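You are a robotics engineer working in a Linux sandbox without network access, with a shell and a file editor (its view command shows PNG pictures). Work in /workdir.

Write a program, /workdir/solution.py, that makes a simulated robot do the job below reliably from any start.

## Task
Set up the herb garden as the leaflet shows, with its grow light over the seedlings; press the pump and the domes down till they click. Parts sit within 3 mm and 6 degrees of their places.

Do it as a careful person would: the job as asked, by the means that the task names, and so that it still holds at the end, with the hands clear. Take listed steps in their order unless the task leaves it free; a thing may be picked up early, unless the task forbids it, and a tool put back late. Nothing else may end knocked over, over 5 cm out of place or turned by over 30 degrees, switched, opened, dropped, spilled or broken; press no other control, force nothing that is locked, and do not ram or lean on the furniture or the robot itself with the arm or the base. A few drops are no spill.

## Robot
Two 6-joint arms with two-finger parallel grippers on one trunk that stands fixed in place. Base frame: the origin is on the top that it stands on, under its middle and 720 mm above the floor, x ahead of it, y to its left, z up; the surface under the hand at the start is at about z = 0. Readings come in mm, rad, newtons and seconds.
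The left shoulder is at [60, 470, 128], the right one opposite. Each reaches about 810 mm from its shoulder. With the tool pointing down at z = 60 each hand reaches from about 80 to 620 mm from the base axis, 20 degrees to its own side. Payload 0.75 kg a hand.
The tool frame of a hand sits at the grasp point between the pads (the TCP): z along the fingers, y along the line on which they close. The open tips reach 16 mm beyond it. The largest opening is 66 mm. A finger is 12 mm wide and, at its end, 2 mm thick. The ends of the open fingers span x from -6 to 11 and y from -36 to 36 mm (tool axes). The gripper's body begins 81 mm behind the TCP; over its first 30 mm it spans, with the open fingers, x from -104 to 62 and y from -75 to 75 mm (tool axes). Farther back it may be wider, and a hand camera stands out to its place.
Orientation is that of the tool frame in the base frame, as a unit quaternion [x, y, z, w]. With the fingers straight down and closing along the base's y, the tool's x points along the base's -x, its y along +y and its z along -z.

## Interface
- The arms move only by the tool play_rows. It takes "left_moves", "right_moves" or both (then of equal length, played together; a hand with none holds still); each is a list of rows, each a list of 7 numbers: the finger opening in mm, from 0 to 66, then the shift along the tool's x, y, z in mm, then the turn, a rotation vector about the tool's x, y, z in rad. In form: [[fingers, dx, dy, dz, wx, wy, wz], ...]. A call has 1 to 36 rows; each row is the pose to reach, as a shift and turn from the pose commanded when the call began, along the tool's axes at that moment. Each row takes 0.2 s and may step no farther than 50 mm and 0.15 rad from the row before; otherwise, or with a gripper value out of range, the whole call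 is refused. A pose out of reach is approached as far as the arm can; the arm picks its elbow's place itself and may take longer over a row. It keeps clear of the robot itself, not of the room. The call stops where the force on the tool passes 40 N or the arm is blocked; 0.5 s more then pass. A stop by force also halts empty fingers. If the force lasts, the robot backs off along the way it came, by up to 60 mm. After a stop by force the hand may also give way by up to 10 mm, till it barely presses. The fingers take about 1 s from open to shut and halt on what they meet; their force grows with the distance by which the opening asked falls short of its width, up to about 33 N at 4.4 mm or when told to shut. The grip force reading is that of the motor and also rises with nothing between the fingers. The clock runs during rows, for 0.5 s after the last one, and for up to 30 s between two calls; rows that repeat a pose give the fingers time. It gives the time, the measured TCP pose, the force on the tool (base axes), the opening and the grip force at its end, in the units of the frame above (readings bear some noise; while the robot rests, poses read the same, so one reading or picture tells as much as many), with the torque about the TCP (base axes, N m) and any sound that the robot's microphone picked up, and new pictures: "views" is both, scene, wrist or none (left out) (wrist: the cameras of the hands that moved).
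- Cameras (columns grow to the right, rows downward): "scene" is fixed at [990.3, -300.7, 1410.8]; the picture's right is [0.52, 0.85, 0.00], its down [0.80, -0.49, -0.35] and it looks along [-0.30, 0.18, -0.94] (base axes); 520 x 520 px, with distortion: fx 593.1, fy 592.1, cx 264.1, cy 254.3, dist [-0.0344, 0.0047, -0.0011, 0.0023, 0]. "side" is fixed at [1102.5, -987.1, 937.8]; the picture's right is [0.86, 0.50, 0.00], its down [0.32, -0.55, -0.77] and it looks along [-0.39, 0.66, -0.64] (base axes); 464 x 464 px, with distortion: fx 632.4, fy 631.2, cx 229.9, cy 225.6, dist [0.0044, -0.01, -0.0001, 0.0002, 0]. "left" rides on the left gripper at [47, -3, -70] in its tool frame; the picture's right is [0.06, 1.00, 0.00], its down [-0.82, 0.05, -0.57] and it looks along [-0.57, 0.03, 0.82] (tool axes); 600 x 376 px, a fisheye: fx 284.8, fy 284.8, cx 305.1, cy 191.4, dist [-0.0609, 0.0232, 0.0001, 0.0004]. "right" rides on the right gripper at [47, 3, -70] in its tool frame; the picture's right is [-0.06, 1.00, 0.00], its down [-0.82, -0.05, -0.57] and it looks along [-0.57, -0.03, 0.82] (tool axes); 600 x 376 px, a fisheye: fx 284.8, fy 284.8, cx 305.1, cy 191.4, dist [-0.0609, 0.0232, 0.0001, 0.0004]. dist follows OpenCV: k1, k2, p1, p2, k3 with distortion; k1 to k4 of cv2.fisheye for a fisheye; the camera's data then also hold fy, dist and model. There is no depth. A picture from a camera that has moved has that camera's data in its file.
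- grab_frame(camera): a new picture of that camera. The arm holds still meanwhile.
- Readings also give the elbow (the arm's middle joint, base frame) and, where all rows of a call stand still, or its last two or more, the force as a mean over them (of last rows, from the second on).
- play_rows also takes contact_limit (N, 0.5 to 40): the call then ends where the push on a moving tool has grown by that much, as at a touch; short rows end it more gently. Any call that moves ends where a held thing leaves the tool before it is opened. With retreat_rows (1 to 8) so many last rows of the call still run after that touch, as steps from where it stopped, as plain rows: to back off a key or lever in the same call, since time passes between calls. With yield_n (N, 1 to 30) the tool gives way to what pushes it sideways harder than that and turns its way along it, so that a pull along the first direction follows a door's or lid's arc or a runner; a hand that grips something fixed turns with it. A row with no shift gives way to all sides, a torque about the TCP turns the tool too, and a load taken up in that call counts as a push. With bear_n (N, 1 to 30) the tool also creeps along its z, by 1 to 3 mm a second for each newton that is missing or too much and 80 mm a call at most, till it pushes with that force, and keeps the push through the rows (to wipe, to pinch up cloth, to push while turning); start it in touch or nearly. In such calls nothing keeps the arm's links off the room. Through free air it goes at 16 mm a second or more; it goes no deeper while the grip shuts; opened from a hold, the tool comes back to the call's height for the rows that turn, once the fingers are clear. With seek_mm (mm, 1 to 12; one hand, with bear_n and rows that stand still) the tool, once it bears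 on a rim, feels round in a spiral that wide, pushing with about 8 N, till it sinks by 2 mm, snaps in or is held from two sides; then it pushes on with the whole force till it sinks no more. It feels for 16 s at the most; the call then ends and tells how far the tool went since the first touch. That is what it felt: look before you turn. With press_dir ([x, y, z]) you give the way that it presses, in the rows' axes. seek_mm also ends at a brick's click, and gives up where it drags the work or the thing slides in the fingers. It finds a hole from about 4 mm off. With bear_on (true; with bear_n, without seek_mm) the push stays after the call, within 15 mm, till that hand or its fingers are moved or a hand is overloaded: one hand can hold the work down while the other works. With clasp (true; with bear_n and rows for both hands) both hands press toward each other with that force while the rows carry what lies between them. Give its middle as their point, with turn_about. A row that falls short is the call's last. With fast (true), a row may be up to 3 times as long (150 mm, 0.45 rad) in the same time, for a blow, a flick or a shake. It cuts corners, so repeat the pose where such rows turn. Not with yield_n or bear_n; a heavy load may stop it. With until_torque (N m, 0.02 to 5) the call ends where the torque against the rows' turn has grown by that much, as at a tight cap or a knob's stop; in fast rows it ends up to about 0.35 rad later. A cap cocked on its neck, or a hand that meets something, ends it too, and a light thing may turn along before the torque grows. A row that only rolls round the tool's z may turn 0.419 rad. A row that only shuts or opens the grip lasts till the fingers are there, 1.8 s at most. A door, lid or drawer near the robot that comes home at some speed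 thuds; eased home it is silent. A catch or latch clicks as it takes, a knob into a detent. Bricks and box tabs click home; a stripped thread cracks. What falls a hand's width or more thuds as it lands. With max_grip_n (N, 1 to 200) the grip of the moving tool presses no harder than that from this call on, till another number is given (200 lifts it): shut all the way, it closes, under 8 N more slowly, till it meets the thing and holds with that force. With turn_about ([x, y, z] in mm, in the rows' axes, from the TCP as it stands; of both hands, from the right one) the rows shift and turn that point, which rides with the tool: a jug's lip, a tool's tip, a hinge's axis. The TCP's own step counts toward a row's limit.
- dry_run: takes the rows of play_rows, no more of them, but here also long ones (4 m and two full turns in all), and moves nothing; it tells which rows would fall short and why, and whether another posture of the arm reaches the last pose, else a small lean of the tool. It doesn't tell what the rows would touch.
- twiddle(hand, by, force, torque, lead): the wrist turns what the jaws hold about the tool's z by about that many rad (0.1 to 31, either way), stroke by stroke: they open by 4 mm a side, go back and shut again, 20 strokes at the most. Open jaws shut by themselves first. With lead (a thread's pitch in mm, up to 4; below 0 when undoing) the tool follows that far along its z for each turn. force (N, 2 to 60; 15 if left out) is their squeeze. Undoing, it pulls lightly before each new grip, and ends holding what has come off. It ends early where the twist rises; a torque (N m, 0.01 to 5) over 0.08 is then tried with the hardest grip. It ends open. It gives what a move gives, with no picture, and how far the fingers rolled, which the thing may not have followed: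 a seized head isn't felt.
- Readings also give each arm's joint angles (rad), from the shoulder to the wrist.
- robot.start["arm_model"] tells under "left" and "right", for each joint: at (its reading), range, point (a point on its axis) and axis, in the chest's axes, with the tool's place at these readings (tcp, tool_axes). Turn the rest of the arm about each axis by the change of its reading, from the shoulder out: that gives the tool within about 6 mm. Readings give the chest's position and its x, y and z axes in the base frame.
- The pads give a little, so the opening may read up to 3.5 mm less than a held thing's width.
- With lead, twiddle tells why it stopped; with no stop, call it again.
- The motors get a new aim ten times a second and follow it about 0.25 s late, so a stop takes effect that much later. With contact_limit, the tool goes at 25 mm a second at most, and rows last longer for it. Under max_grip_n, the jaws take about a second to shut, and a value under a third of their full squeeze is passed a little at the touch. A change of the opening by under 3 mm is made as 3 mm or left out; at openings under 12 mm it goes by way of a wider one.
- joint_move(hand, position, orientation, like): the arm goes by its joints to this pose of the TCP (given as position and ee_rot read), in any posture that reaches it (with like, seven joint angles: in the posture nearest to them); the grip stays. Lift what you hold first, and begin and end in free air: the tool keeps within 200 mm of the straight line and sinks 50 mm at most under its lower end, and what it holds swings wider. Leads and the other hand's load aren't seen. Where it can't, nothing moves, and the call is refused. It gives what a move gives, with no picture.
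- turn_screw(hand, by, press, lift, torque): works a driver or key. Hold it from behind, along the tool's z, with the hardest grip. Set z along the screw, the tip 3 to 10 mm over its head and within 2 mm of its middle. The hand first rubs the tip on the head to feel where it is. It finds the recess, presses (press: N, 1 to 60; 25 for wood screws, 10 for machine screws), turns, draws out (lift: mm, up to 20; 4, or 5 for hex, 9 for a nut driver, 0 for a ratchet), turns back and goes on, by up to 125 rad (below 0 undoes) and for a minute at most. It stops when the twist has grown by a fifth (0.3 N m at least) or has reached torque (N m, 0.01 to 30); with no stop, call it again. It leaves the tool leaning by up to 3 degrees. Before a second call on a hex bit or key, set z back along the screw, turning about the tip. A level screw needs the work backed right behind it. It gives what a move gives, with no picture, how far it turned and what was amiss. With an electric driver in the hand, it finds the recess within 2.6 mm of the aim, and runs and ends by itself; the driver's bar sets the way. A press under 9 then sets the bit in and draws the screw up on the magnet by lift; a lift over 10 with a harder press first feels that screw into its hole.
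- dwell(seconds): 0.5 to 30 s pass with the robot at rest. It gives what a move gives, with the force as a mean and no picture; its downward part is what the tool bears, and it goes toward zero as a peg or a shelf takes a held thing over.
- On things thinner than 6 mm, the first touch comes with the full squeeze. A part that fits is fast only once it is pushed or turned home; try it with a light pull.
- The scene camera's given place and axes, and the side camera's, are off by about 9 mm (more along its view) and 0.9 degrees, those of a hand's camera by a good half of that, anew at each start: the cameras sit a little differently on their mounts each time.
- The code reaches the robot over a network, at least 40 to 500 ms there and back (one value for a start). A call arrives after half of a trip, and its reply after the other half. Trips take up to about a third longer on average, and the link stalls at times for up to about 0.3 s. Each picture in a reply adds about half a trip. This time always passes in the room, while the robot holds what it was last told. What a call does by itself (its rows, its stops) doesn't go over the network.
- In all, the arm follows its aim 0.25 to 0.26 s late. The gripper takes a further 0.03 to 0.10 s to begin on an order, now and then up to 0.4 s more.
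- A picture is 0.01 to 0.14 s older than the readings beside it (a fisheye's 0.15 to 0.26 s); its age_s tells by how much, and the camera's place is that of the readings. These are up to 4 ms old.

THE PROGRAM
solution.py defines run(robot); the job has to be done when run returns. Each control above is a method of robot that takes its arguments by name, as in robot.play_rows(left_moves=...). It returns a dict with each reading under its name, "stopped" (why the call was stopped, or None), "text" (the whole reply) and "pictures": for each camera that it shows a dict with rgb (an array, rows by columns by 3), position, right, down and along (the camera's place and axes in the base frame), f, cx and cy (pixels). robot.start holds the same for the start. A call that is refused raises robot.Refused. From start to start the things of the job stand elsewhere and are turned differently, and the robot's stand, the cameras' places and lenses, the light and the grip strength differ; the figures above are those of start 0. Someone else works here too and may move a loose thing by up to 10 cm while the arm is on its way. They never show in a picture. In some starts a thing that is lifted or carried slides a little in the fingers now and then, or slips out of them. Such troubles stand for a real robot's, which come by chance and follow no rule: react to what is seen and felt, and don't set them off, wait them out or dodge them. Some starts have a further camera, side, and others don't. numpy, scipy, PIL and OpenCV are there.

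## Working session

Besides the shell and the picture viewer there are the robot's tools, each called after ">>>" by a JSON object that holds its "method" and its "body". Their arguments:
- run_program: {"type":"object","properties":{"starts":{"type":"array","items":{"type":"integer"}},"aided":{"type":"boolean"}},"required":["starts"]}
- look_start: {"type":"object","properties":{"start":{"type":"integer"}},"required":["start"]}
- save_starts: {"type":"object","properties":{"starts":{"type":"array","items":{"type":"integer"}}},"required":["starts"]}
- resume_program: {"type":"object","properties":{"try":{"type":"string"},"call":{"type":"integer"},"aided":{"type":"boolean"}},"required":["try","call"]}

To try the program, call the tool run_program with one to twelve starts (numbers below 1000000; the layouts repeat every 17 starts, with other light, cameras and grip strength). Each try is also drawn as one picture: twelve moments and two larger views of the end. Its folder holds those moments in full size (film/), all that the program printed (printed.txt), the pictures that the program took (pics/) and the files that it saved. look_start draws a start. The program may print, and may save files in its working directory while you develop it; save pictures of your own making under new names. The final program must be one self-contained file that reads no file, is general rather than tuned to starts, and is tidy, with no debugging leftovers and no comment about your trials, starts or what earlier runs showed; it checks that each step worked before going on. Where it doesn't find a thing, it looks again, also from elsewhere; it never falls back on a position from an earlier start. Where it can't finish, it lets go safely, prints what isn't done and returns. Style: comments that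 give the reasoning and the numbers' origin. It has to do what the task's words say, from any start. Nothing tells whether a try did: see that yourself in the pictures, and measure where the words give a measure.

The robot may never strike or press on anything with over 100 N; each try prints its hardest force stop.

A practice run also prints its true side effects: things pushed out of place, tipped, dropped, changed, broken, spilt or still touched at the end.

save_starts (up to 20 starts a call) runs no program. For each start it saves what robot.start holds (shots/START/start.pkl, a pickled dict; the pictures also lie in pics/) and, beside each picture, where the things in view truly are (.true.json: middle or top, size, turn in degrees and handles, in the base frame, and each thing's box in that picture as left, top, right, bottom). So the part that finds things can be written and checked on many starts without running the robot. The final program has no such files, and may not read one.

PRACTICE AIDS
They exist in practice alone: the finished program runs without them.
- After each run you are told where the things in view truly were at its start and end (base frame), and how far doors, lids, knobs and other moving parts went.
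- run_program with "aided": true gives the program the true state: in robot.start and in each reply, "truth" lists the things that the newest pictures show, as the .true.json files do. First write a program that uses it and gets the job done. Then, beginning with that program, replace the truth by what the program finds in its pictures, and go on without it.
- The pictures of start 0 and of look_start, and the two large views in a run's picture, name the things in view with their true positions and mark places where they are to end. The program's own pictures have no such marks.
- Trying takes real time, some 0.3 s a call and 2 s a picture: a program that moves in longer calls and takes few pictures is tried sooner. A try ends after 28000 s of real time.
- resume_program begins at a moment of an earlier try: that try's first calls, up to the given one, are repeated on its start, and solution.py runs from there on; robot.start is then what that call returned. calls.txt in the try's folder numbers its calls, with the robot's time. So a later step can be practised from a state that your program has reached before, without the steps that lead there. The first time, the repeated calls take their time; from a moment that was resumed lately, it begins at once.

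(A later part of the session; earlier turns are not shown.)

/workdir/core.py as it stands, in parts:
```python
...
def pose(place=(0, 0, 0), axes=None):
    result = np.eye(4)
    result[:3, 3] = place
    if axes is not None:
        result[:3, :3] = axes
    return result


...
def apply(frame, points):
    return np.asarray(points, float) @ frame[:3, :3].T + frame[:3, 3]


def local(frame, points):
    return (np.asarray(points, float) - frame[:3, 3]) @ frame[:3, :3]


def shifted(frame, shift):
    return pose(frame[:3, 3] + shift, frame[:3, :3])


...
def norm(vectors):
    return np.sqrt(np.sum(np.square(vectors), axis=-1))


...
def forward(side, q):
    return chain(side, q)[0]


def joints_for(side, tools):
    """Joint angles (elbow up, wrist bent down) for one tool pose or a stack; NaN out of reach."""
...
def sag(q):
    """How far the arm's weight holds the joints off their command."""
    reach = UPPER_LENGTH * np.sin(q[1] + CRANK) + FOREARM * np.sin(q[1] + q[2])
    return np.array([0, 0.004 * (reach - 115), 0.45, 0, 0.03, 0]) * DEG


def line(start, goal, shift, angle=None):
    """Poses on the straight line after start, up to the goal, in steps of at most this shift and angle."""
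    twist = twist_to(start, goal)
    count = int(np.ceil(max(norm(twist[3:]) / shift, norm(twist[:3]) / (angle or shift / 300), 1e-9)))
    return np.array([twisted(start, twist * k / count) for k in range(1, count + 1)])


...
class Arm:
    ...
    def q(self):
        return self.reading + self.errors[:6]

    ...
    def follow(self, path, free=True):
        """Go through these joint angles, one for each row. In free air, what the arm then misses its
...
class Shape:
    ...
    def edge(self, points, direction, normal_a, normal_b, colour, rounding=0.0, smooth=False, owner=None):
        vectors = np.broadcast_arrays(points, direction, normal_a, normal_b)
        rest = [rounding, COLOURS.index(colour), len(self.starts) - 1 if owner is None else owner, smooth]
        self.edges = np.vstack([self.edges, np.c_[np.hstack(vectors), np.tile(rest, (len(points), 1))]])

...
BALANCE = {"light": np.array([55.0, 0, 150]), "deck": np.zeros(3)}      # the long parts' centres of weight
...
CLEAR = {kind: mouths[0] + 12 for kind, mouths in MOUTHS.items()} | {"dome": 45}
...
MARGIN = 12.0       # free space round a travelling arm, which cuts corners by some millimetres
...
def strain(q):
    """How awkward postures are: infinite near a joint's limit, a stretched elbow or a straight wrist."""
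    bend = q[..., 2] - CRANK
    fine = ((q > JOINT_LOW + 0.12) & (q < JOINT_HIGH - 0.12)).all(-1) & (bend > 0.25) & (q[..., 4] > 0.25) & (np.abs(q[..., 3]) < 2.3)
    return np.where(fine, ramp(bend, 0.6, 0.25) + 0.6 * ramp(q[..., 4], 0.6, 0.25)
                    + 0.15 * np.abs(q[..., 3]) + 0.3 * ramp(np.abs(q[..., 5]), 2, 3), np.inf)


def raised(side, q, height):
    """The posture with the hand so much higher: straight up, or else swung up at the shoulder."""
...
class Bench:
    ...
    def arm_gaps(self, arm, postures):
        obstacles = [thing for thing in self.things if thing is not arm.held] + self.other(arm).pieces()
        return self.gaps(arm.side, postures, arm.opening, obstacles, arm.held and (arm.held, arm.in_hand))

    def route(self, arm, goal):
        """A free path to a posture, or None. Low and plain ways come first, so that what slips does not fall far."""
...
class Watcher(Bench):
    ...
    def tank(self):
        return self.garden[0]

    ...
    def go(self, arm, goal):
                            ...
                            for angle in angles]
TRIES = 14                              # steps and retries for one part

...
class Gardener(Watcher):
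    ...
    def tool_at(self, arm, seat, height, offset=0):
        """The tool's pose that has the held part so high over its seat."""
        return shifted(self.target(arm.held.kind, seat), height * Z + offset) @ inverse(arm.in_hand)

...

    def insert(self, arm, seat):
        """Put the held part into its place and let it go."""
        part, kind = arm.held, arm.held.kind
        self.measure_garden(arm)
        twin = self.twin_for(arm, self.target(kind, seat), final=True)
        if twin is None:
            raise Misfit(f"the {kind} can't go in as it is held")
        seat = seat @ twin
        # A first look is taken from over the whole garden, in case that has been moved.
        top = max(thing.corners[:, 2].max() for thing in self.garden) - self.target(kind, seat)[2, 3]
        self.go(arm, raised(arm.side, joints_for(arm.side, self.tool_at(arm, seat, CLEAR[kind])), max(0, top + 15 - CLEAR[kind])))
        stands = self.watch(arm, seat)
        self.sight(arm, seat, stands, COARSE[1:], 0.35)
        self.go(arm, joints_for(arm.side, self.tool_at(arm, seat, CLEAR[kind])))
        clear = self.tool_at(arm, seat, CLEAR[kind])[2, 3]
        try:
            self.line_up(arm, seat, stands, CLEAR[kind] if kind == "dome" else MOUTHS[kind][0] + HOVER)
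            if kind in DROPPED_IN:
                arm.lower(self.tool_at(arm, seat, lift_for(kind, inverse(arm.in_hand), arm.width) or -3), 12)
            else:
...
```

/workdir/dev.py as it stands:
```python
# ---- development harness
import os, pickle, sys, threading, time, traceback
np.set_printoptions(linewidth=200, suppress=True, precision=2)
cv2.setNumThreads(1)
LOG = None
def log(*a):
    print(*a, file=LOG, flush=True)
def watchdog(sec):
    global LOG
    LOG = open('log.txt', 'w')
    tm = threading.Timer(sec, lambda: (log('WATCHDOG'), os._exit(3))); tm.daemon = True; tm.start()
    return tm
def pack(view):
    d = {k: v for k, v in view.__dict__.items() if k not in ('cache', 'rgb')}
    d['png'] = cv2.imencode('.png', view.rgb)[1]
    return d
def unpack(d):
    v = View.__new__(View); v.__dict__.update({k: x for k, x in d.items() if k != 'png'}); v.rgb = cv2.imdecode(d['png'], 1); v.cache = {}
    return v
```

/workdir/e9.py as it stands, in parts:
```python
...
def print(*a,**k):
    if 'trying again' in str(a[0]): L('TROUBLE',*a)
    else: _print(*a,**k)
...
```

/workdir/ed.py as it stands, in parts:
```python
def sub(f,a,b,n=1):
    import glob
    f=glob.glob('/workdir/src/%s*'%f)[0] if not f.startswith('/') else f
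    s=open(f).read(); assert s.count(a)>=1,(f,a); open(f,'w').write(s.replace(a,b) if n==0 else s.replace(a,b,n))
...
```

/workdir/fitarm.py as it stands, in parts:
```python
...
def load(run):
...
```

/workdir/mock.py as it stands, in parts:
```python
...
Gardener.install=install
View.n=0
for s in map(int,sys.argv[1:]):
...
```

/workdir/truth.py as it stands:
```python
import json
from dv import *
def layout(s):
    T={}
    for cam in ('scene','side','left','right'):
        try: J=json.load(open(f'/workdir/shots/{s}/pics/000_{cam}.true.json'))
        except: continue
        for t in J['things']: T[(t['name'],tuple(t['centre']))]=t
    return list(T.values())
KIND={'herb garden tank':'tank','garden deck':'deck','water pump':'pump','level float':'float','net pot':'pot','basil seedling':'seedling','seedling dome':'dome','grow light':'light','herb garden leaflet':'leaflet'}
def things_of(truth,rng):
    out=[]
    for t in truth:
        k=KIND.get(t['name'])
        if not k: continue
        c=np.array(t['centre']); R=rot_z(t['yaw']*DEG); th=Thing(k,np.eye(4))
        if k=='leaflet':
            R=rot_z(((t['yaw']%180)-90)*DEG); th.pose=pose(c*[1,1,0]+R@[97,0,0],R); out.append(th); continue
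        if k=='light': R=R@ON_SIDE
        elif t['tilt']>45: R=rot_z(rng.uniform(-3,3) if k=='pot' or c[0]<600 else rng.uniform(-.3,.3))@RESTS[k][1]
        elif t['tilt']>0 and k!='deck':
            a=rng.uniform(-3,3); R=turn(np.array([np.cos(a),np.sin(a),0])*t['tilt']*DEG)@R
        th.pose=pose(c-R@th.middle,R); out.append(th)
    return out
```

```bash
cd /workdir && sed -n 95,206p src/65_search*; grep -h "search dome" runs/0[12]*/log.txt | awk '{for(i=1;i<=NF;i++) if($i=="up") print $(i-1)}' | sort -n | uniq -c | tr '\n' ';'
```

```text
                yaws = np.arctan2(last[1, 0], last[0, 0]) + np.arange(-15, 16, 5) * DEG
            for yaw in yaws:
                cells = np.round(points @ rot_z(yaw).T / VOXEL - [0, 0, 0.5]).astype(int) + [margin, margin, 0]
                score = prior.copy()
                for (i, j, k), colour, weight in zip(cells, colours, weights.astype(np.float32)):
                    score += weight * padded[colour][min(k, height - 1), i:i + length, j:j + width]
                for _ in range(3):      # something else of its colours may well fit better than the thing itself
                    i, j = np.unravel_index(score.argmax(), score.shape)
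                    place = np.r_[self.low[:2] + (i, j) * VOXEL[:2], self.base]
                    found.append((float(score[i, j]), resting(kind, rot_z(yaw) @ axes, place)))
                    score[max(i - margin, 0):i + margin, max(j - margin, 0):j + margin] = -9
        return sorted(found, key=lambda guess: -guess[0])


def turn_between(kind, a, b):
    """The angle between two poses of a thing, as far as its symmetry lets it show."""
    if kind in ROUND:
        return angle_between(a[:3, 2], b[:3, 2])
    twins = [b, b @ pose(axes=rot_z(np.pi))] if kind == "pump" else [b]
    return min(norm(twist_to(a, twin)[:3]) for twin in twins)


def best_views(thing, views, scenery, most):
    """The views that show the most of a thing, from the closest."""
    worth = [len(contour(thing.shape, thing.pose, view, screens(thing, view, scenery))[0]) / norm(thing.centre - view.place) for view in views]
    return [views[i] for i in np.argsort(worth)[::-1][:most] if worth[i] > 0]


def presence(thing, views, scenery):
    """How much the pictures show the thing's own colours where it is thought to be; None if they don't show that place."""
    points, colours, weights = template(thing.kind, 0)
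    inside = weights > 0
    points = apply(thing.pose @ inverse(resting(thing.kind, RESTS[thing.kind][0], np.zeros(3))), points[inside])
    colours, weights, shown, total = colours[inside], weights[inside], 0.0, 0.0
    for view in views:
        seen = in_picture(view, points) & (norm(points - view.place) < 450)
        seen[seen] = ~hidden(view.place, points[seen], screens(thing, view, scenery))
        if seen.any():
            tint = sample(tints(view), view.project(points[seen])[None])[0]
            shown += sum((weights[seen] * likeness(COLOURS[colour], tint))[colours[seen] == colour].sum() for colour in set(colours))
            total += weights[seen].sum()
    return shown / total if total > 0.5 else None


def deck_mark(frame, view, others):
    """How well a picture shows the deck's small hole where a pose has it: above 0 if it does."""
    angles = np.arange(12) * np.pi / 6
    ring = np.c_[np.cos(angles), np.sin(angles), 0 * angles]
    points = apply(frame, np.vstack([TUBE + 1.5 * ring + 2 * Z, TUBE + 10 * ring + 4 * Z]))
    if angle_between(view.place - points[0], frame[:3, 2]) > 1 or not in_picture(view, points).all() or hidden(view.place, points, others).any():
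        return 0.0
    mint = likeness("mint", sample(tints(view), view.project(points)[None])[0])
    return np.median(mint[12:]) * (0.6 - mint[:12].mean())


def pump_mark(frame, view, others):
    """The same for the pump's blue outlet, which its body hides from below."""
    points = apply(frame, [(x, y, 28.5) for x in (-2, 0, 2) for y in (-2, 0, 2)])
    if angle_between(view.place - points[4], frame[:3, 2]) > 1.6 or not in_picture(view, points).all() or hidden(view.place, points, others).any():
        return 0.0
    return likeness("blue", sample(tints(view), view.project(points)[None])[0]).max() - 0.3


# Parts whose outline is the same after a half turn: that turn, and the mark that tells the two apart.
LOOK_ALIKES = {"deck": (pose(axes=rot_z(np.pi)), deck_mark), "pump": (pose(23.3 * Z, OVER), pump_mark)}


def set_way_round(thing, views, scenery):
    """Turn a part the way that the pictures show its mark. Tells whether that is the other way."""
    if thing.kind not in LOOK_ALIKES:
        return False
    half_turn, mark = LOOK_ALIKES[thing.kind]
    votes = [sum(mark(frame, view, screens(thing, view, scenery)) * min(220 / norm(thing.centre - view.place), 1) ** 2 for view in views)
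             for frame in (thing.pose, thing.pose @ half_turn)]
    if votes[1] < votes[0] + 0.15:
        return False
    thing.pose = thing.pose @ half_turn
    return True


def candidate(kind, frame, views, scenery):
    """A thing fitted to the pictures from a guess at its pose. Its support is void unless its colours show there too."""
    thing = Thing(kind, frame)
    closest = best_views(thing, views, scenery, 5)
    tilt = {"tank": 0.3, "closed tank": 0.3, "leaflet": 0.3, "deck": 4, "light": 3}.get(kind, 12)
    wide = 4 if kind == "leaflet" else 2 if "tank" in kind else 1
    fit([Freedom([thing], pose(thing.centre), [tilt, tilt, 10, 6 * wide, 6 * wide, 4])], closest, scenery, np.geomspace(9 * wide, 1.5, 6 + wide), 1.2)
    if set_way_round(thing, views, scenery):
        fit([Freedom([thing], pose(thing.centre), [2] * 6)], closest, scenery, (3, 2, 1.5), 1.2)
    thing.support *= (presence(thing, closest, scenery) or 0) > (0.25 if "tank" in kind else 0.4)      # shade greys the tank's white
    return thing


def search(kind, volume, scenery, last=None):
    """The best candidate for a thing in the volume, fitted to the pictures, or None."""
    guesses = volume.guesses(kind, last)
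    least = max(0.12 if last is None else 0.03, 0.65 * guesses[0][0])
    starts = []
    for score, frame in sorted(guesses, key=lambda guess: guess[1][2, 2] < 0.99):       # upright is always tried
        twin = any(turn_between(kind, frame, other) < 0.6 and norm(frame[:3, 3] - other[:3, 3]) < 40 for _, other in starts)
        if score > least and not twin and len(starts) < 12:
            starts.append((score, frame))
    if kind in BALANCE or "tank" in kind:       # a long edge can catch on its own shadow, so the best are also begun a little aside
        starts += [(score, shifted(frame, rot_z(angle) @ (11, 0, 0))) for score, frame in starts[:2] for angle in np.arange(6) * np.pi / 3]
    best, best_merit = None, 0.0
    for score, frame in starts:
        thing = candidate(kind, frame, volume.views, scenery)
        if thing.support > (0.4 if kind == "dome" else 0.5) and thing.support + 0.5 * score > best_merit:
            best, best_merit = thing, thing.support + 0.5 * score
        if best and best.support > 0.8:
            break
    return best
      1 0.40;      2 0.42;      1 0.48;      1 0.49;      1 0.50;      1 0.52;      3 0.53;      4 0.54;      6 0.55;      9 0.56;     12 0.57;     16 0.58;     16 0.59;     22 0.60;     24 0.61;     21 0.62;     24 0.63;     14 0.64;     10 0.65;     12 0.66;     21 0.67;     10 0.68;      6 0.69;      6 0.70;      3 0.71;      3 0.72;      2 0.73;      7 0.74;      3 0.75;      1 0.76;      1 0.77;      2 0.80;
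```

```bash
cd /workdir && for f in runs/01[5-9]*/log.txt runs/02*/log.txt; do grep -E "^ *[0-9]+ +[0-9]+ +search [a-z]+ " $f | awk -v f=$f '$1>90 && $0 !~ /None/ {print f, $0}' | cut -c6-110; done | grep -v "search leaflet" | awk '{print}' | grep dome
```

```text
016_start105/log.txt  900 1815   search dome [277.  -9.  40.] 0.40 up 0.98
016_start105/log.txt  931 1877   search dome [324. -69.  26.] 0.53 up -0.30
016_start105/log.txt 1092 2235   search dome [277.  -2.  25.] 0.64 up -0.47
016_start110/log.txt  734 1722   search dome [404. -70.  26.] 0.74 up -0.53
016_start116/log.txt  750 1421   search dome [357. 127.  26.] 0.80 up -0.53
018_start1007/log.txt  124  319  search dome [480. 347.  38.] 0.67 up 1.00
018_start1007/log.txt  124  319  search dome [454. 495.  37.] 0.68 up 1.00
018_start1007/log.txt  124  319  search dome [422. 414.  38.] 0.64 up 1.00
018_start1007/log.txt  186  481  search dome [481. 348.  39.] 0.67 up 1.00
018_start1007/log.txt  186  481  search dome [454. 495.  37.] 0.61 up 1.00
018_start1007/log.txt  186  481  search dome [423. 413.  38.] 0.60 up 1.00
022_start2004/log.txt  552 1059   search dome [424. 204. 113.] 0.42 up -0.06
023_start2009/log.txt  586 1087    search dome [469. 363.  38.] 0.57 up 1.00
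026_start2022/log.txt  827 1602   search dome [628. 119.  23.] 0.74 up -0.48
026_start2025/log.txt  572 1213   search dome [ 478. -128.   35.] 0.42 up -0.08
```

```bash
cd /workdir && cp -r src src_030 && cat ed.py && cat > /tmp/e.py <<'EOF'
from ed import *
sub('65', '(0.4 if kind == "dome" else 0.5)', '(0.45 if kind == "dome" else 0.5)')
sub('90', '''        self.go(arm, raised(arm.side, joints_for(arm.side, self.tool_at(arm, seat, CLEAR[kind])), max(0, top + 15 - CLEAR[kind])))
''', '''        above = raised(arm.side, joints_for(arm.side, self.tool_at(arm, seat, CLEAR[kind])), max(0, top + 15 - CLEAR[kind]))
        if kind not in BALANCE:
            self.come_alongside(arm, above)
        self.go(arm, above)
''')
sub('90', '''    def insert(self, arm, seat):
''', '''    def come_alongside(self, arm, goal):
        """Carry a small part round the tank's end and along its near side, to the point next to a posture over the garden.
        Should it fall on the way, it spares the plants, and the tank stands between it and the table's edge."""
        tool, near = forward(arm.side, goal), -np.sign(self.tank.pose[0, 1])
        begin, end = (local(self.tank.pose, apply(frame @ arm.in_hand, arm.held.middle)) for frame in (arm.tool, tool))
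        beyond = abs(begin[0]) > AROUND[0]
        if not beyond and near * begin[1] < 70:     # it is in the tank or right behind it
            return
        for x in [np.sign(begin[0]) * AROUND[0]] * int(beyond) + [end[0]]:
            stop = joints_for(arm.side, shifted(tool, self.tank.pose[:3, :3] @ [x - end[0], near * AROUND[1] - end[1], 0]))
            if np.isfinite(strain(stop)) and np.abs(stop - goal).max() < 1.5 and self.arm_gaps(arm, [stop])[0] > MARGIN:
                path = self.route(arm, stop)
                if path:
                    arm.follow(path)

    def insert(self, arm, seat):
''')
sub('90', '''TRIES = 14 ''', '''AROUND = (180, 110)                     # the way round the tank, in its frame: a part's width beyond its walls
TRIES = 14 ''')
EOF
./py /tmp/e.py && python3 build.py && cat /tmp/mockh.py | head -40; cat build.py
```

```text
def sub(f,a,b,n=1):
    import glob
    f=glob.glob('/workdir/src/%s*'%f)[0] if not f.startswith('/') else f
    s=open(f).read(); assert s.count(a)>=1,(f,a); open(f,'w').write(s.replace(a,b) if n==0 else s.replace(a,b,n))
def between(f,a,b,new):
    import glob
    f=glob.glob('/workdir/src/%s*'%f)[0] if not f.startswith('/') else f
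    s=open(f).read(); i=s.index(a); j=s.index(b,i) if b else len(s); open(f,'w').write(s[:i]+new+s[j:])
# logic test: kinematic arms, perfect vision
import sys,io
from truth import layout,KIND
src=open('core.py').read(); exec(src); exec(open('dev.py').read())
import inspect as _i, truth as _t
exec(_i.getsource(_t.things_of))
rng=np.random.default_rng(1)
def fit(freedoms,views,scenery,reaches,slack=0.7):
    for f in freedoms:
        for t in f.things: t.support=1; t.shown=99; t.supports=[1]*len(views)
    g=freedoms[-1]
    if len(g.things)==1 and g.things[0].kind in LEVEL and not hasattr(g.things[0],'noised'+str(g.spread[4])):
        t=g.things[0]; setattr(t,'noised'+str(g.spread[4]),1); t.pose=g.pivot@twisted(np.eye(4),rng.normal(size=6)*np.minimum(g.spread,[.02]*3+[1]*3)*.7)@inverse(g.pivot)@t.pose
    return [v.pose for v in views]
presence=lambda *a:1
set_way_round=lambda *a:False
_lookv=View
exec(open('e5.py').read().split('_fit=fit')[0])
exec('def off'+open('e5.py').read().split('def off')[1].split('_install=')[0])
class R0:
    class Refused(Exception): pass
    def grab_frame(s,camera): STATE['calls']+=1; s.pics+=1; return s.start
def send(self,commands,**o):
    STATE['calls']+=1; assert np.isfinite(commands).all()
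    last=forward(self.side,self.command); n=0
    for c in commands: g=forward(self.side,c); n+=len(line(last,g,48,.144)); last=g
    STATE['t']+=n*.2+.5
    self.command=commands[-1]; q=self.command+sag(self.command+sag(self.command))
    if self.held and self.held.kind!='tank':
        F=forward(self.side,q)@self.in_hand; loc=local(G.tank.pose,F[:3,3]); ins=abs(loc[0])<150 and abs(loc[1])<50
        d=LEVEL[self.held.kind]-F[2,3] if ins else -apply(F,self.held.shape.corners)[:,2].min()
        if d>0 and STATE.get('low'): q=joints_for(self.side,shifted(forward(self.side,q),d*Z))
    self.reading=q; self.opening=self.asked if self.asked>0 else self.width-1
    if self.held: self.held.pose=self.tool@self.in_hand
Arm.send=send
_lower=Arm.lower
def lower(s,*a):
    STATE['low']=1; r=_lower(s,*a); STATE['low']=0; return r
Arm.lower=lower
_st=Arm.straight
import glob,sys
src=''.join(open(f).read() for f in sorted(glob.glob('/workdir/src/*.py')))
open('/workdir/core.py','w').write(src)
if len(sys.argv)>1:
    dev='' if sys.argv[1]=='final' else '\n\n'+open('/workdir/dev.py').read()+('' if sys.argv[1]=='dev' else '\n\n'+open(sys.argv[1]).read())
    open('/workdir/solution.py','w').write(src+dev)
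```

```bash
cd /workdir && cat > /tmp/mk.py <<'EOF'
s=open('/workdir/mock.py').read()
s=s.replace("src=open('core.py').read()","import os\nsrc=open(os.environ.get('CORE','core.py')).read()")
s=s.replace("    self.command=commands[-1]; q=","""    if self.held and self.held.kind in ('pump','float','pot','seedling','dome'):
        for c in commands: TR.append((s,self.held.kind,id(self.held),*local(G.tank.pose,apply(forward(self.side,c+sag(c))@self.in_hand,self.held.middle))*[-np.sign(G.tank.pose[0,1]),-np.sign(G.tank.pose[0,1]),1]))
    self.command=commands[-1]; q=""")
s=s.replace("View.n=0","View.n=0; TR=[]")
s+="\npickle.dump(TR,open(os.environ['OUT'],'wb'))\n"
open('/workdir/mockt.py','w').write(s)
EOF
python3 /tmp/mk.py; (OUT=/tmp/trA.pkl timeout 560 python3 mockt.py 0 2 4 6 8 10 12 14 16 > /tmp/mA.txt 2>&1 &) ; OUT=/tmp/trB.pkl timeout 560 python3 mockt.py 1 3 5 7 9 11 13 15 > /tmp/mB.txt 2>&1; sleep 5; cat /tmp/mA.txt /tmp/mB.txt
```

```text
0 done in 14 calls 547 pics 179 t 863 cpu 22
2 done in 14 calls 623 pics 191 t 1038 cpu 24
4 done in 14 calls 654 pics 200 t 1081 cpu 30
the light doesn't sit in its place; trying again
6 done in 14 calls 753 pics 229 t 1248 cpu 36
8 done in 14 calls 673 pics 206 t 1099 cpu 30
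10 done in 14 calls 651 pics 201 t 1011 cpu 24
12 done in 14 calls 616 pics 193 t 1002 cpu 23
1 done in 14 calls 604 pics 191 t 964 cpu 27
3 done in 14 calls 652 pics 201 t 1059 cpu 26
5 done in 14 calls 646 pics 201 t 999 cpu 23
7 done in 14 calls 677 pics 206 t 1105 cpu 31
9 done in 14 calls 599 pics 193 t 927 cpu 21
11 done in 14 calls 615 pics 191 t 977 cpu 20
13 done in 14 calls 644 pics 201 t 980 cpu 22
15 done in 14 calls 554 pics 179 t 856 cpu 18
```

```bash
cd /workdir && sleep 25; cat /tmp/mA.txt | tail -2; cat > /tmp/pl.py <<'EOF'
import pickle,numpy as np,cv2,sys,itertools
TR=sum((pickle.load(open(f,'rb')) for f in sys.argv[2:]),[])
ims=[]
for kind in ('pump','float','pot','seedling','dome'):
    im=np.full((330,620,3),255,np.uint8)
    P=lambda x,y:(int(310+x*.55),int(140+y*.55))
    cv2.rectangle(im,P(-125,-57),P(125,57),(0,0,0),1); cv2.putText(im,kind+' (robot below)',(5,15),0,.5,(0,0,0))
    over=[];tot=[];hs=[]
    for key,g in itertools.groupby([t for t in TR if t[1]==kind],key=lambda t:t[:3]):
        p=np.array([t[3:] for t in g])
        o=0
        for a,b in zip(p,p[1:]):
            h=min(1,max(0,(b[2]-100)/200))
            cv2.line(im,P(*a[:2]),P(*b[:2]),(int(255*(1-h)),60,int(255*h)),1)
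            m=(a+b)/2
            if abs(m[0])<145 and abs(m[1])<77: o+=np.linalg.norm((b-a)[:2])
        over.append(o); tot.append(np.linalg.norm(np.diff(p[:,:2],axis=0),axis=1).sum()); hs.append(p[:,2].max())
    print(kind,len(over),'over %.0f total %.0f  maxh median %.0f max %.0f'%(np.mean(over),np.mean(tot),np.median(hs),max(hs)))
    ims.append(im)
ims.append(ims[0]*0+255)
cv2.imwrite(sys.argv[1],np.vstack([np.hstack(ims[i:i+2]) for i in (0,2,4)]))
EOF
python3 /tmp/pl.py /tmp/tr.png /tmp/trA.pkl /tmp/trB.pkl
```

```text
14 done in 14 calls 639 pics 200 t 990 cpu 24
16 done in 14 calls 563 pics 177 t 901 cpu 18
pump 17 over 178 total 682  maxh median 156 max 303
float 17 over 297 total 742  maxh median 194 max 301
pot 51 over 134 total 556  maxh median 163 max 266
seedling 51 over 132 total 558  maxh median 178 max 328
dome 51 over 111 total 512  maxh median 197 max 446
```

View /tmp/tr.png

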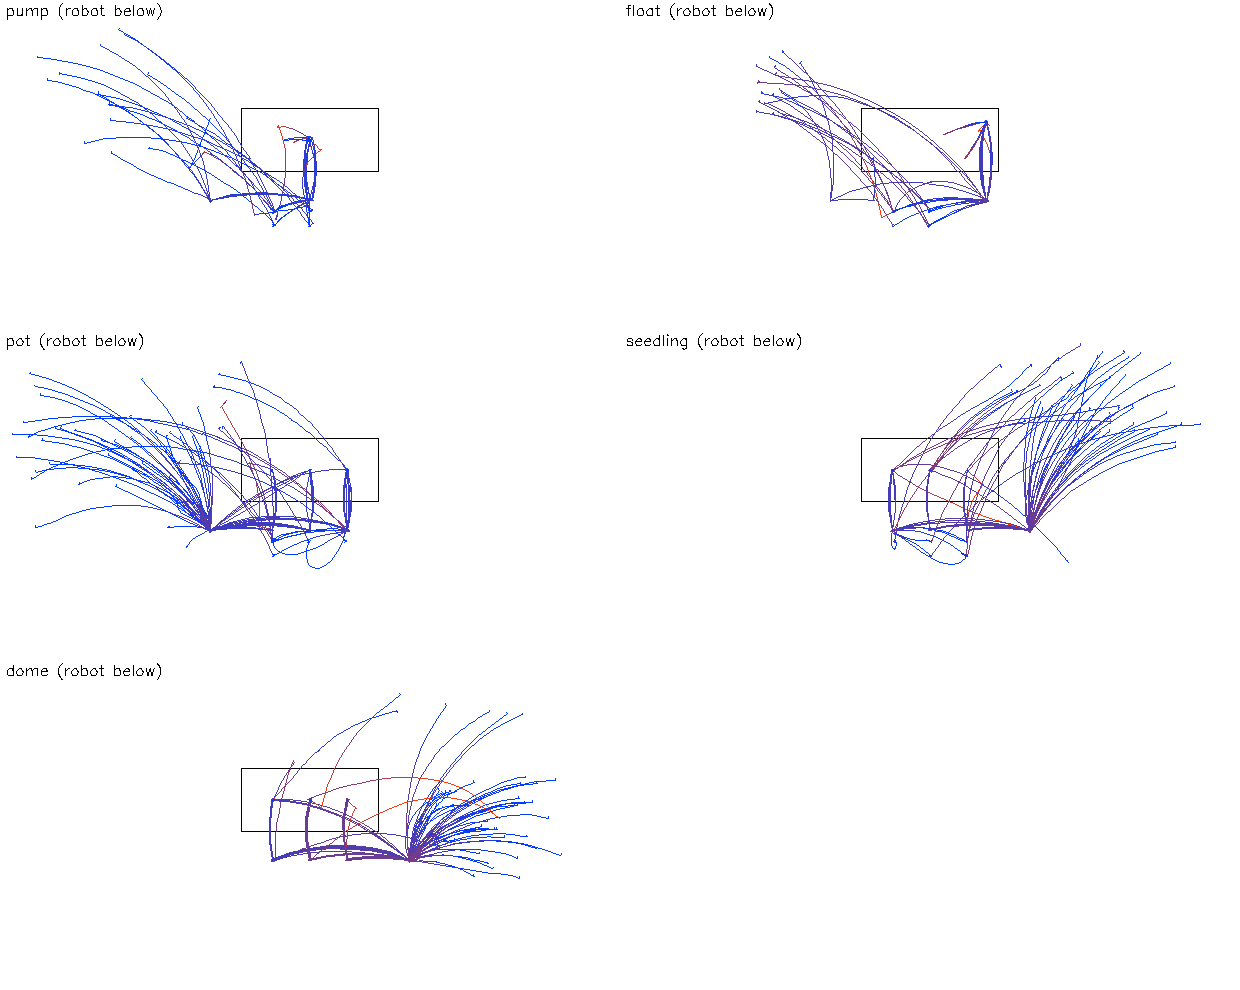

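```bash
cd /workdir && cat > /tmp/mk2.py <<'EOF'
s=open('/workdir/mockt.py').read()
s=s.replace("exec(src);","""src=src.replace("            if np.isfinite(strain(stop)) and np.abs(stop - goal).max() < 1.5 and","            DBG(self,arm,stop,goal,x)\\n            if np.isfinite(strain(stop)) and np.abs(stop - goal).max() < 1.5 and"); exec(src);""")
s=s.replace("View.n=0; TR=[]","""View.n=0; TR=[]
def DBG(G,arm,stop,goal,x):
    if not(np.isfinite(strain(stop)) and np.abs(stop-goal).max()<1.5 and G.arm_gaps(arm,[stop])[0]>MARGIN):
        print(' skip',s,arm.held.kind,arm.side,round(x),'stop',stop.round(2),'goal',goal.round(2),'gap',None if np.isnan(stop).any() else G.arm_gaps(arm,[stop])[0].round())
    else:
        p=G.route(arm,stop); h=max(forward(arm.side,q)[2,3] for q in p) if p else 0
        if h>forward(arm.side,stop)[2,3]+40: print(' high',s,arm.held.kind,arm.side,round(x),round(h),'from',arm.q.round(2),'stop',stop.round(2))
""")
open('/workdir/mockd.py','w').write(s)
EOF
python3 /tmp/mk2.py; (OUT=/tmp/trA.pkl timeout 560 python3 mockd.py 0 2 4 6 8 10 12 14 16 > /tmp/mA.txt 2>&1 &) ; OUT=/tmp/trB.pkl timeout 560 python3 mockd.py 1 3 5 7 9 11 13 15 > /tmp/mB.txt 2>&1; sleep 45; grep -hv done /tmp/mA.txt /tmp/mB.txt
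```

```text
 skip 0 pot right 0 stop [ 1.23  0.23  1.72 -1.02  0.81 -1.64] goal [ 1.01  0.4   1.46 -0.89  0.7  -1.93] gap 7.0
 high 0 seedling left 180 237 from [-0.23  0.95  0.64 -0.19  1.33 -0.25] stop [-1.31  0.17  2.31  1.94  1.3  -2.53]
 skip 0 seedling left -68 stop [-1.4   0.83  1.12  1.71  1.23 -1.97] goal [-1.2   0.92  0.94  1.75  1.04 -1.91] gap -45.0
 skip 2 pump right 0 stop [ 0.83  0.45  1.26  0.37  1.04 -0.8 ] goal [ 0.68  0.82  0.62  0.39  1.35 -0.84] gap 11.0
 skip 2 pot right 68 stop [ 0.84  0.49  1.3   0.82  0.73 -1.12] goal [ 0.68  0.83  0.7   0.74  1.03 -1.02] gap 11.0
 skip 2 pot right 0 stop [ 0.88  0.4   1.27  0.21  0.98 -0.43] goal [ 0.71  0.72  0.72  0.27  1.24 -0.55] gap 10.0
 skip 2 dome left -68 stop [-1.18  0.49  1.24  0.72  0.73  2.17] goal [-1.    0.74  0.79  0.46  0.79  2.54] gap 6.0
 skip 4 seedling left 180 stop [-1.13 -0.1   2.21  1.16  1.21  1.14] goal [-1.12  0.81  0.82  1.05  1.42  1.6 ] gap -1.0
 skip 4 seedling left -68 stop [-1.31  0.65  1.1   1.05  1.53  1.39] goal [-1.12  0.81  0.82  1.05  1.42  1.6 ] gap -13.0
 skip 6 seedling left 180 stop [-0.94  0.13  2.37  2.3   1.11 -2.68] goal [-1.15  0.81  1.15  1.84  0.99 -2.04] gap 25.0
 skip 6 seedling left -68 stop [-1.33  0.63  1.5   1.82  1.2  -2.17] goal [-1.15  0.81  1.15  1.84  0.99 -2.04] gap -32.0
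 skip 6 dome left 180 stop [-0.57 -0.12  1.99 -0.22  0.53 -2.84] goal [-0.94  0.69  0.8   0.18  0.91  2.87] gap 25.0
 high 6 dome left -68 259 from [-0.23  0.72  1.11 -0.63  1.79 -0.95] stop [-1.1   0.37  1.34  0.37  0.74  2.58]
the light doesn't sit in its place; trying again
 skip 8 seedling left 180 stop [-1.08 -0.28  2.7   2.04  1.04  0.63] goal [-1.01  0.31  1.94  1.99  0.92  0.8 ] gap -34.0
 skip 8 seedling left 0 stop [-1.3   0.22  2.09  1.8   1.14  0.81] goal [-1.01  0.31  1.94  1.99  0.92  0.8 ] gap -34.0
 skip 8 seedling left 180 stop [-1.22 -0.04  2.57  1.81  1.41 -2.55] goal [-1.01  0.32  2.02  1.93  1.23 -2.41] gap -55.0
 skip 8 seedling left 68 stop [-1.31  0.23  2.17  1.71  1.44 -2.41] goal [-1.01  0.32  2.02  1.93  1.23 -2.41] gap -52.0
 skip 10 pot right -180 stop [0.75 0.03 2.12 2.26 0.15 0.82] goal [ 0.97  0.91  0.68 -0.19  0.48 -2.92] gap 25.0
 skip 12 float right -180 stop [ 0.85 -0.29  2.23 -0.56  0.38 -2.43] goal [ 1.02  0.85  0.58 -0.43  0.92 -2.57] gap 25.0
 skip 14 dome left -68 stop [-0.96  0.35  1.27 -0.01  1.01 -3.09] goal [-0.78  0.65  0.78 -0.1   1.22 -2.91] gap 25.0
 high 1 seedling left 180 237 from [-0.11  0.91  0.69  0.04  1.38 -0.11] stop [-1.21  0.17  2.31  1.66  1.5  -2.48]
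 skip 3 seedling left 180 stop [-1.21  0.03  2.52  1.75  1.45 -2.56] goal [-1.11  0.7   1.36  1.73  1.29 -2.08] gap -1.0
 skip 3 seedling left -68 stop [-1.33  0.63  1.49  1.63  1.48 -2.13] goal [-1.11  0.7   1.36  1.73  1.29 -2.08] gap -28.0
 skip 5 pot right 0 stop [ 1.14  0.63  0.99 -0.27  0.77  0.39] goal [ 0.95  0.85  0.59 -0.07  0.92  0.1 ] gap -12.0
 skip 5 seedling left 180 stop [-0.78 -0.19  2.63  2.34  0.89 -2.66] goal [-1.1   0.5   1.63  1.83  0.96 -2.17] gap 25.0
 skip 5 seedling left -68 stop [-1.32  0.35  1.89  1.73  1.16 -2.24] goal [-1.1   0.5   1.63  1.83  0.96 -2.17] gap -43.0
 skip 7 pump left 0 stop [-0.85  0.3   1.45 -0.15  1.18 -2.53] goal [-0.66  0.55  1.04 -0.18  1.36 -2.37] gap 7.0
 skip 7 seedling left 0 stop [-0.85  0.3   1.31 -0.14  1.31  0.58] goal [-0.67  0.58  0.86 -0.18  1.51  0.74] gap 8.0
 skip 7 dome left -68 stop [-0.79  0.36  1.29 -0.53  1.12 -2.11] goal [-0.62  0.69  0.75 -0.55  1.39 -2.08] gap 8.0
 skip 9 float right -180 stop [ 0.51 -0.26  2.23  1.04  0.66  1.72] goal [0.8  0.79 0.71 0.48 0.81 2.51] gap 25.0
 skip 11 pot right -180 stop [ 0.79 -0.09  2.13 -0.61  0.22 -2.45] goal [ 1.01  0.79  0.78 -0.46  0.74 -2.55] gap 25.0
 high 11 pot right 68 232 from [-0.15  0.71  1.1   0.36  1.18 -1.18] stop [ 1.19  0.53  1.26 -0.75  0.66 -2.15]
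 skip 11 seedling left 180 stop [-0.73 -0.2   2.1   0.06  0.6   3.05] goal [-0.89  0.75  0.71  0.15  1.04  2.9 ] gap 25.0
 high 11 seedling left -68 241 from [-0.53  0.66  1.21  0.62  0.9   2.  ] stop [-1.08  0.5   1.15  0.3   0.9   2.63]
 skip 13 pot right -180 stop [ 0.75 -0.07  2.15  0.64  0.13  2.46] goal [ 0.97  0.8   0.81 -0.18  0.59 -2.91] gap 25.0
 high 13 pot right 68 232 from [ 0.2   0.52  1.46 -0.46  1.05  1.37] stop [ 1.14  0.54  1.27 -0.57  0.46 -2.44]
 skip 13 dome left -67 stop [-0.98  0.37  1.29 -0.01  0.84 -3.11] goal [-0.8   0.66  0.81 -0.13  1.04 -2.9 ] gap 21.0
 skip 15 float right -180 stop [ 0.6  -0.18  2.12  0.27  0.33  2.81] goal [ 0.97  0.89  0.49 -0.25  0.91 -2.83] gap 25.0
```

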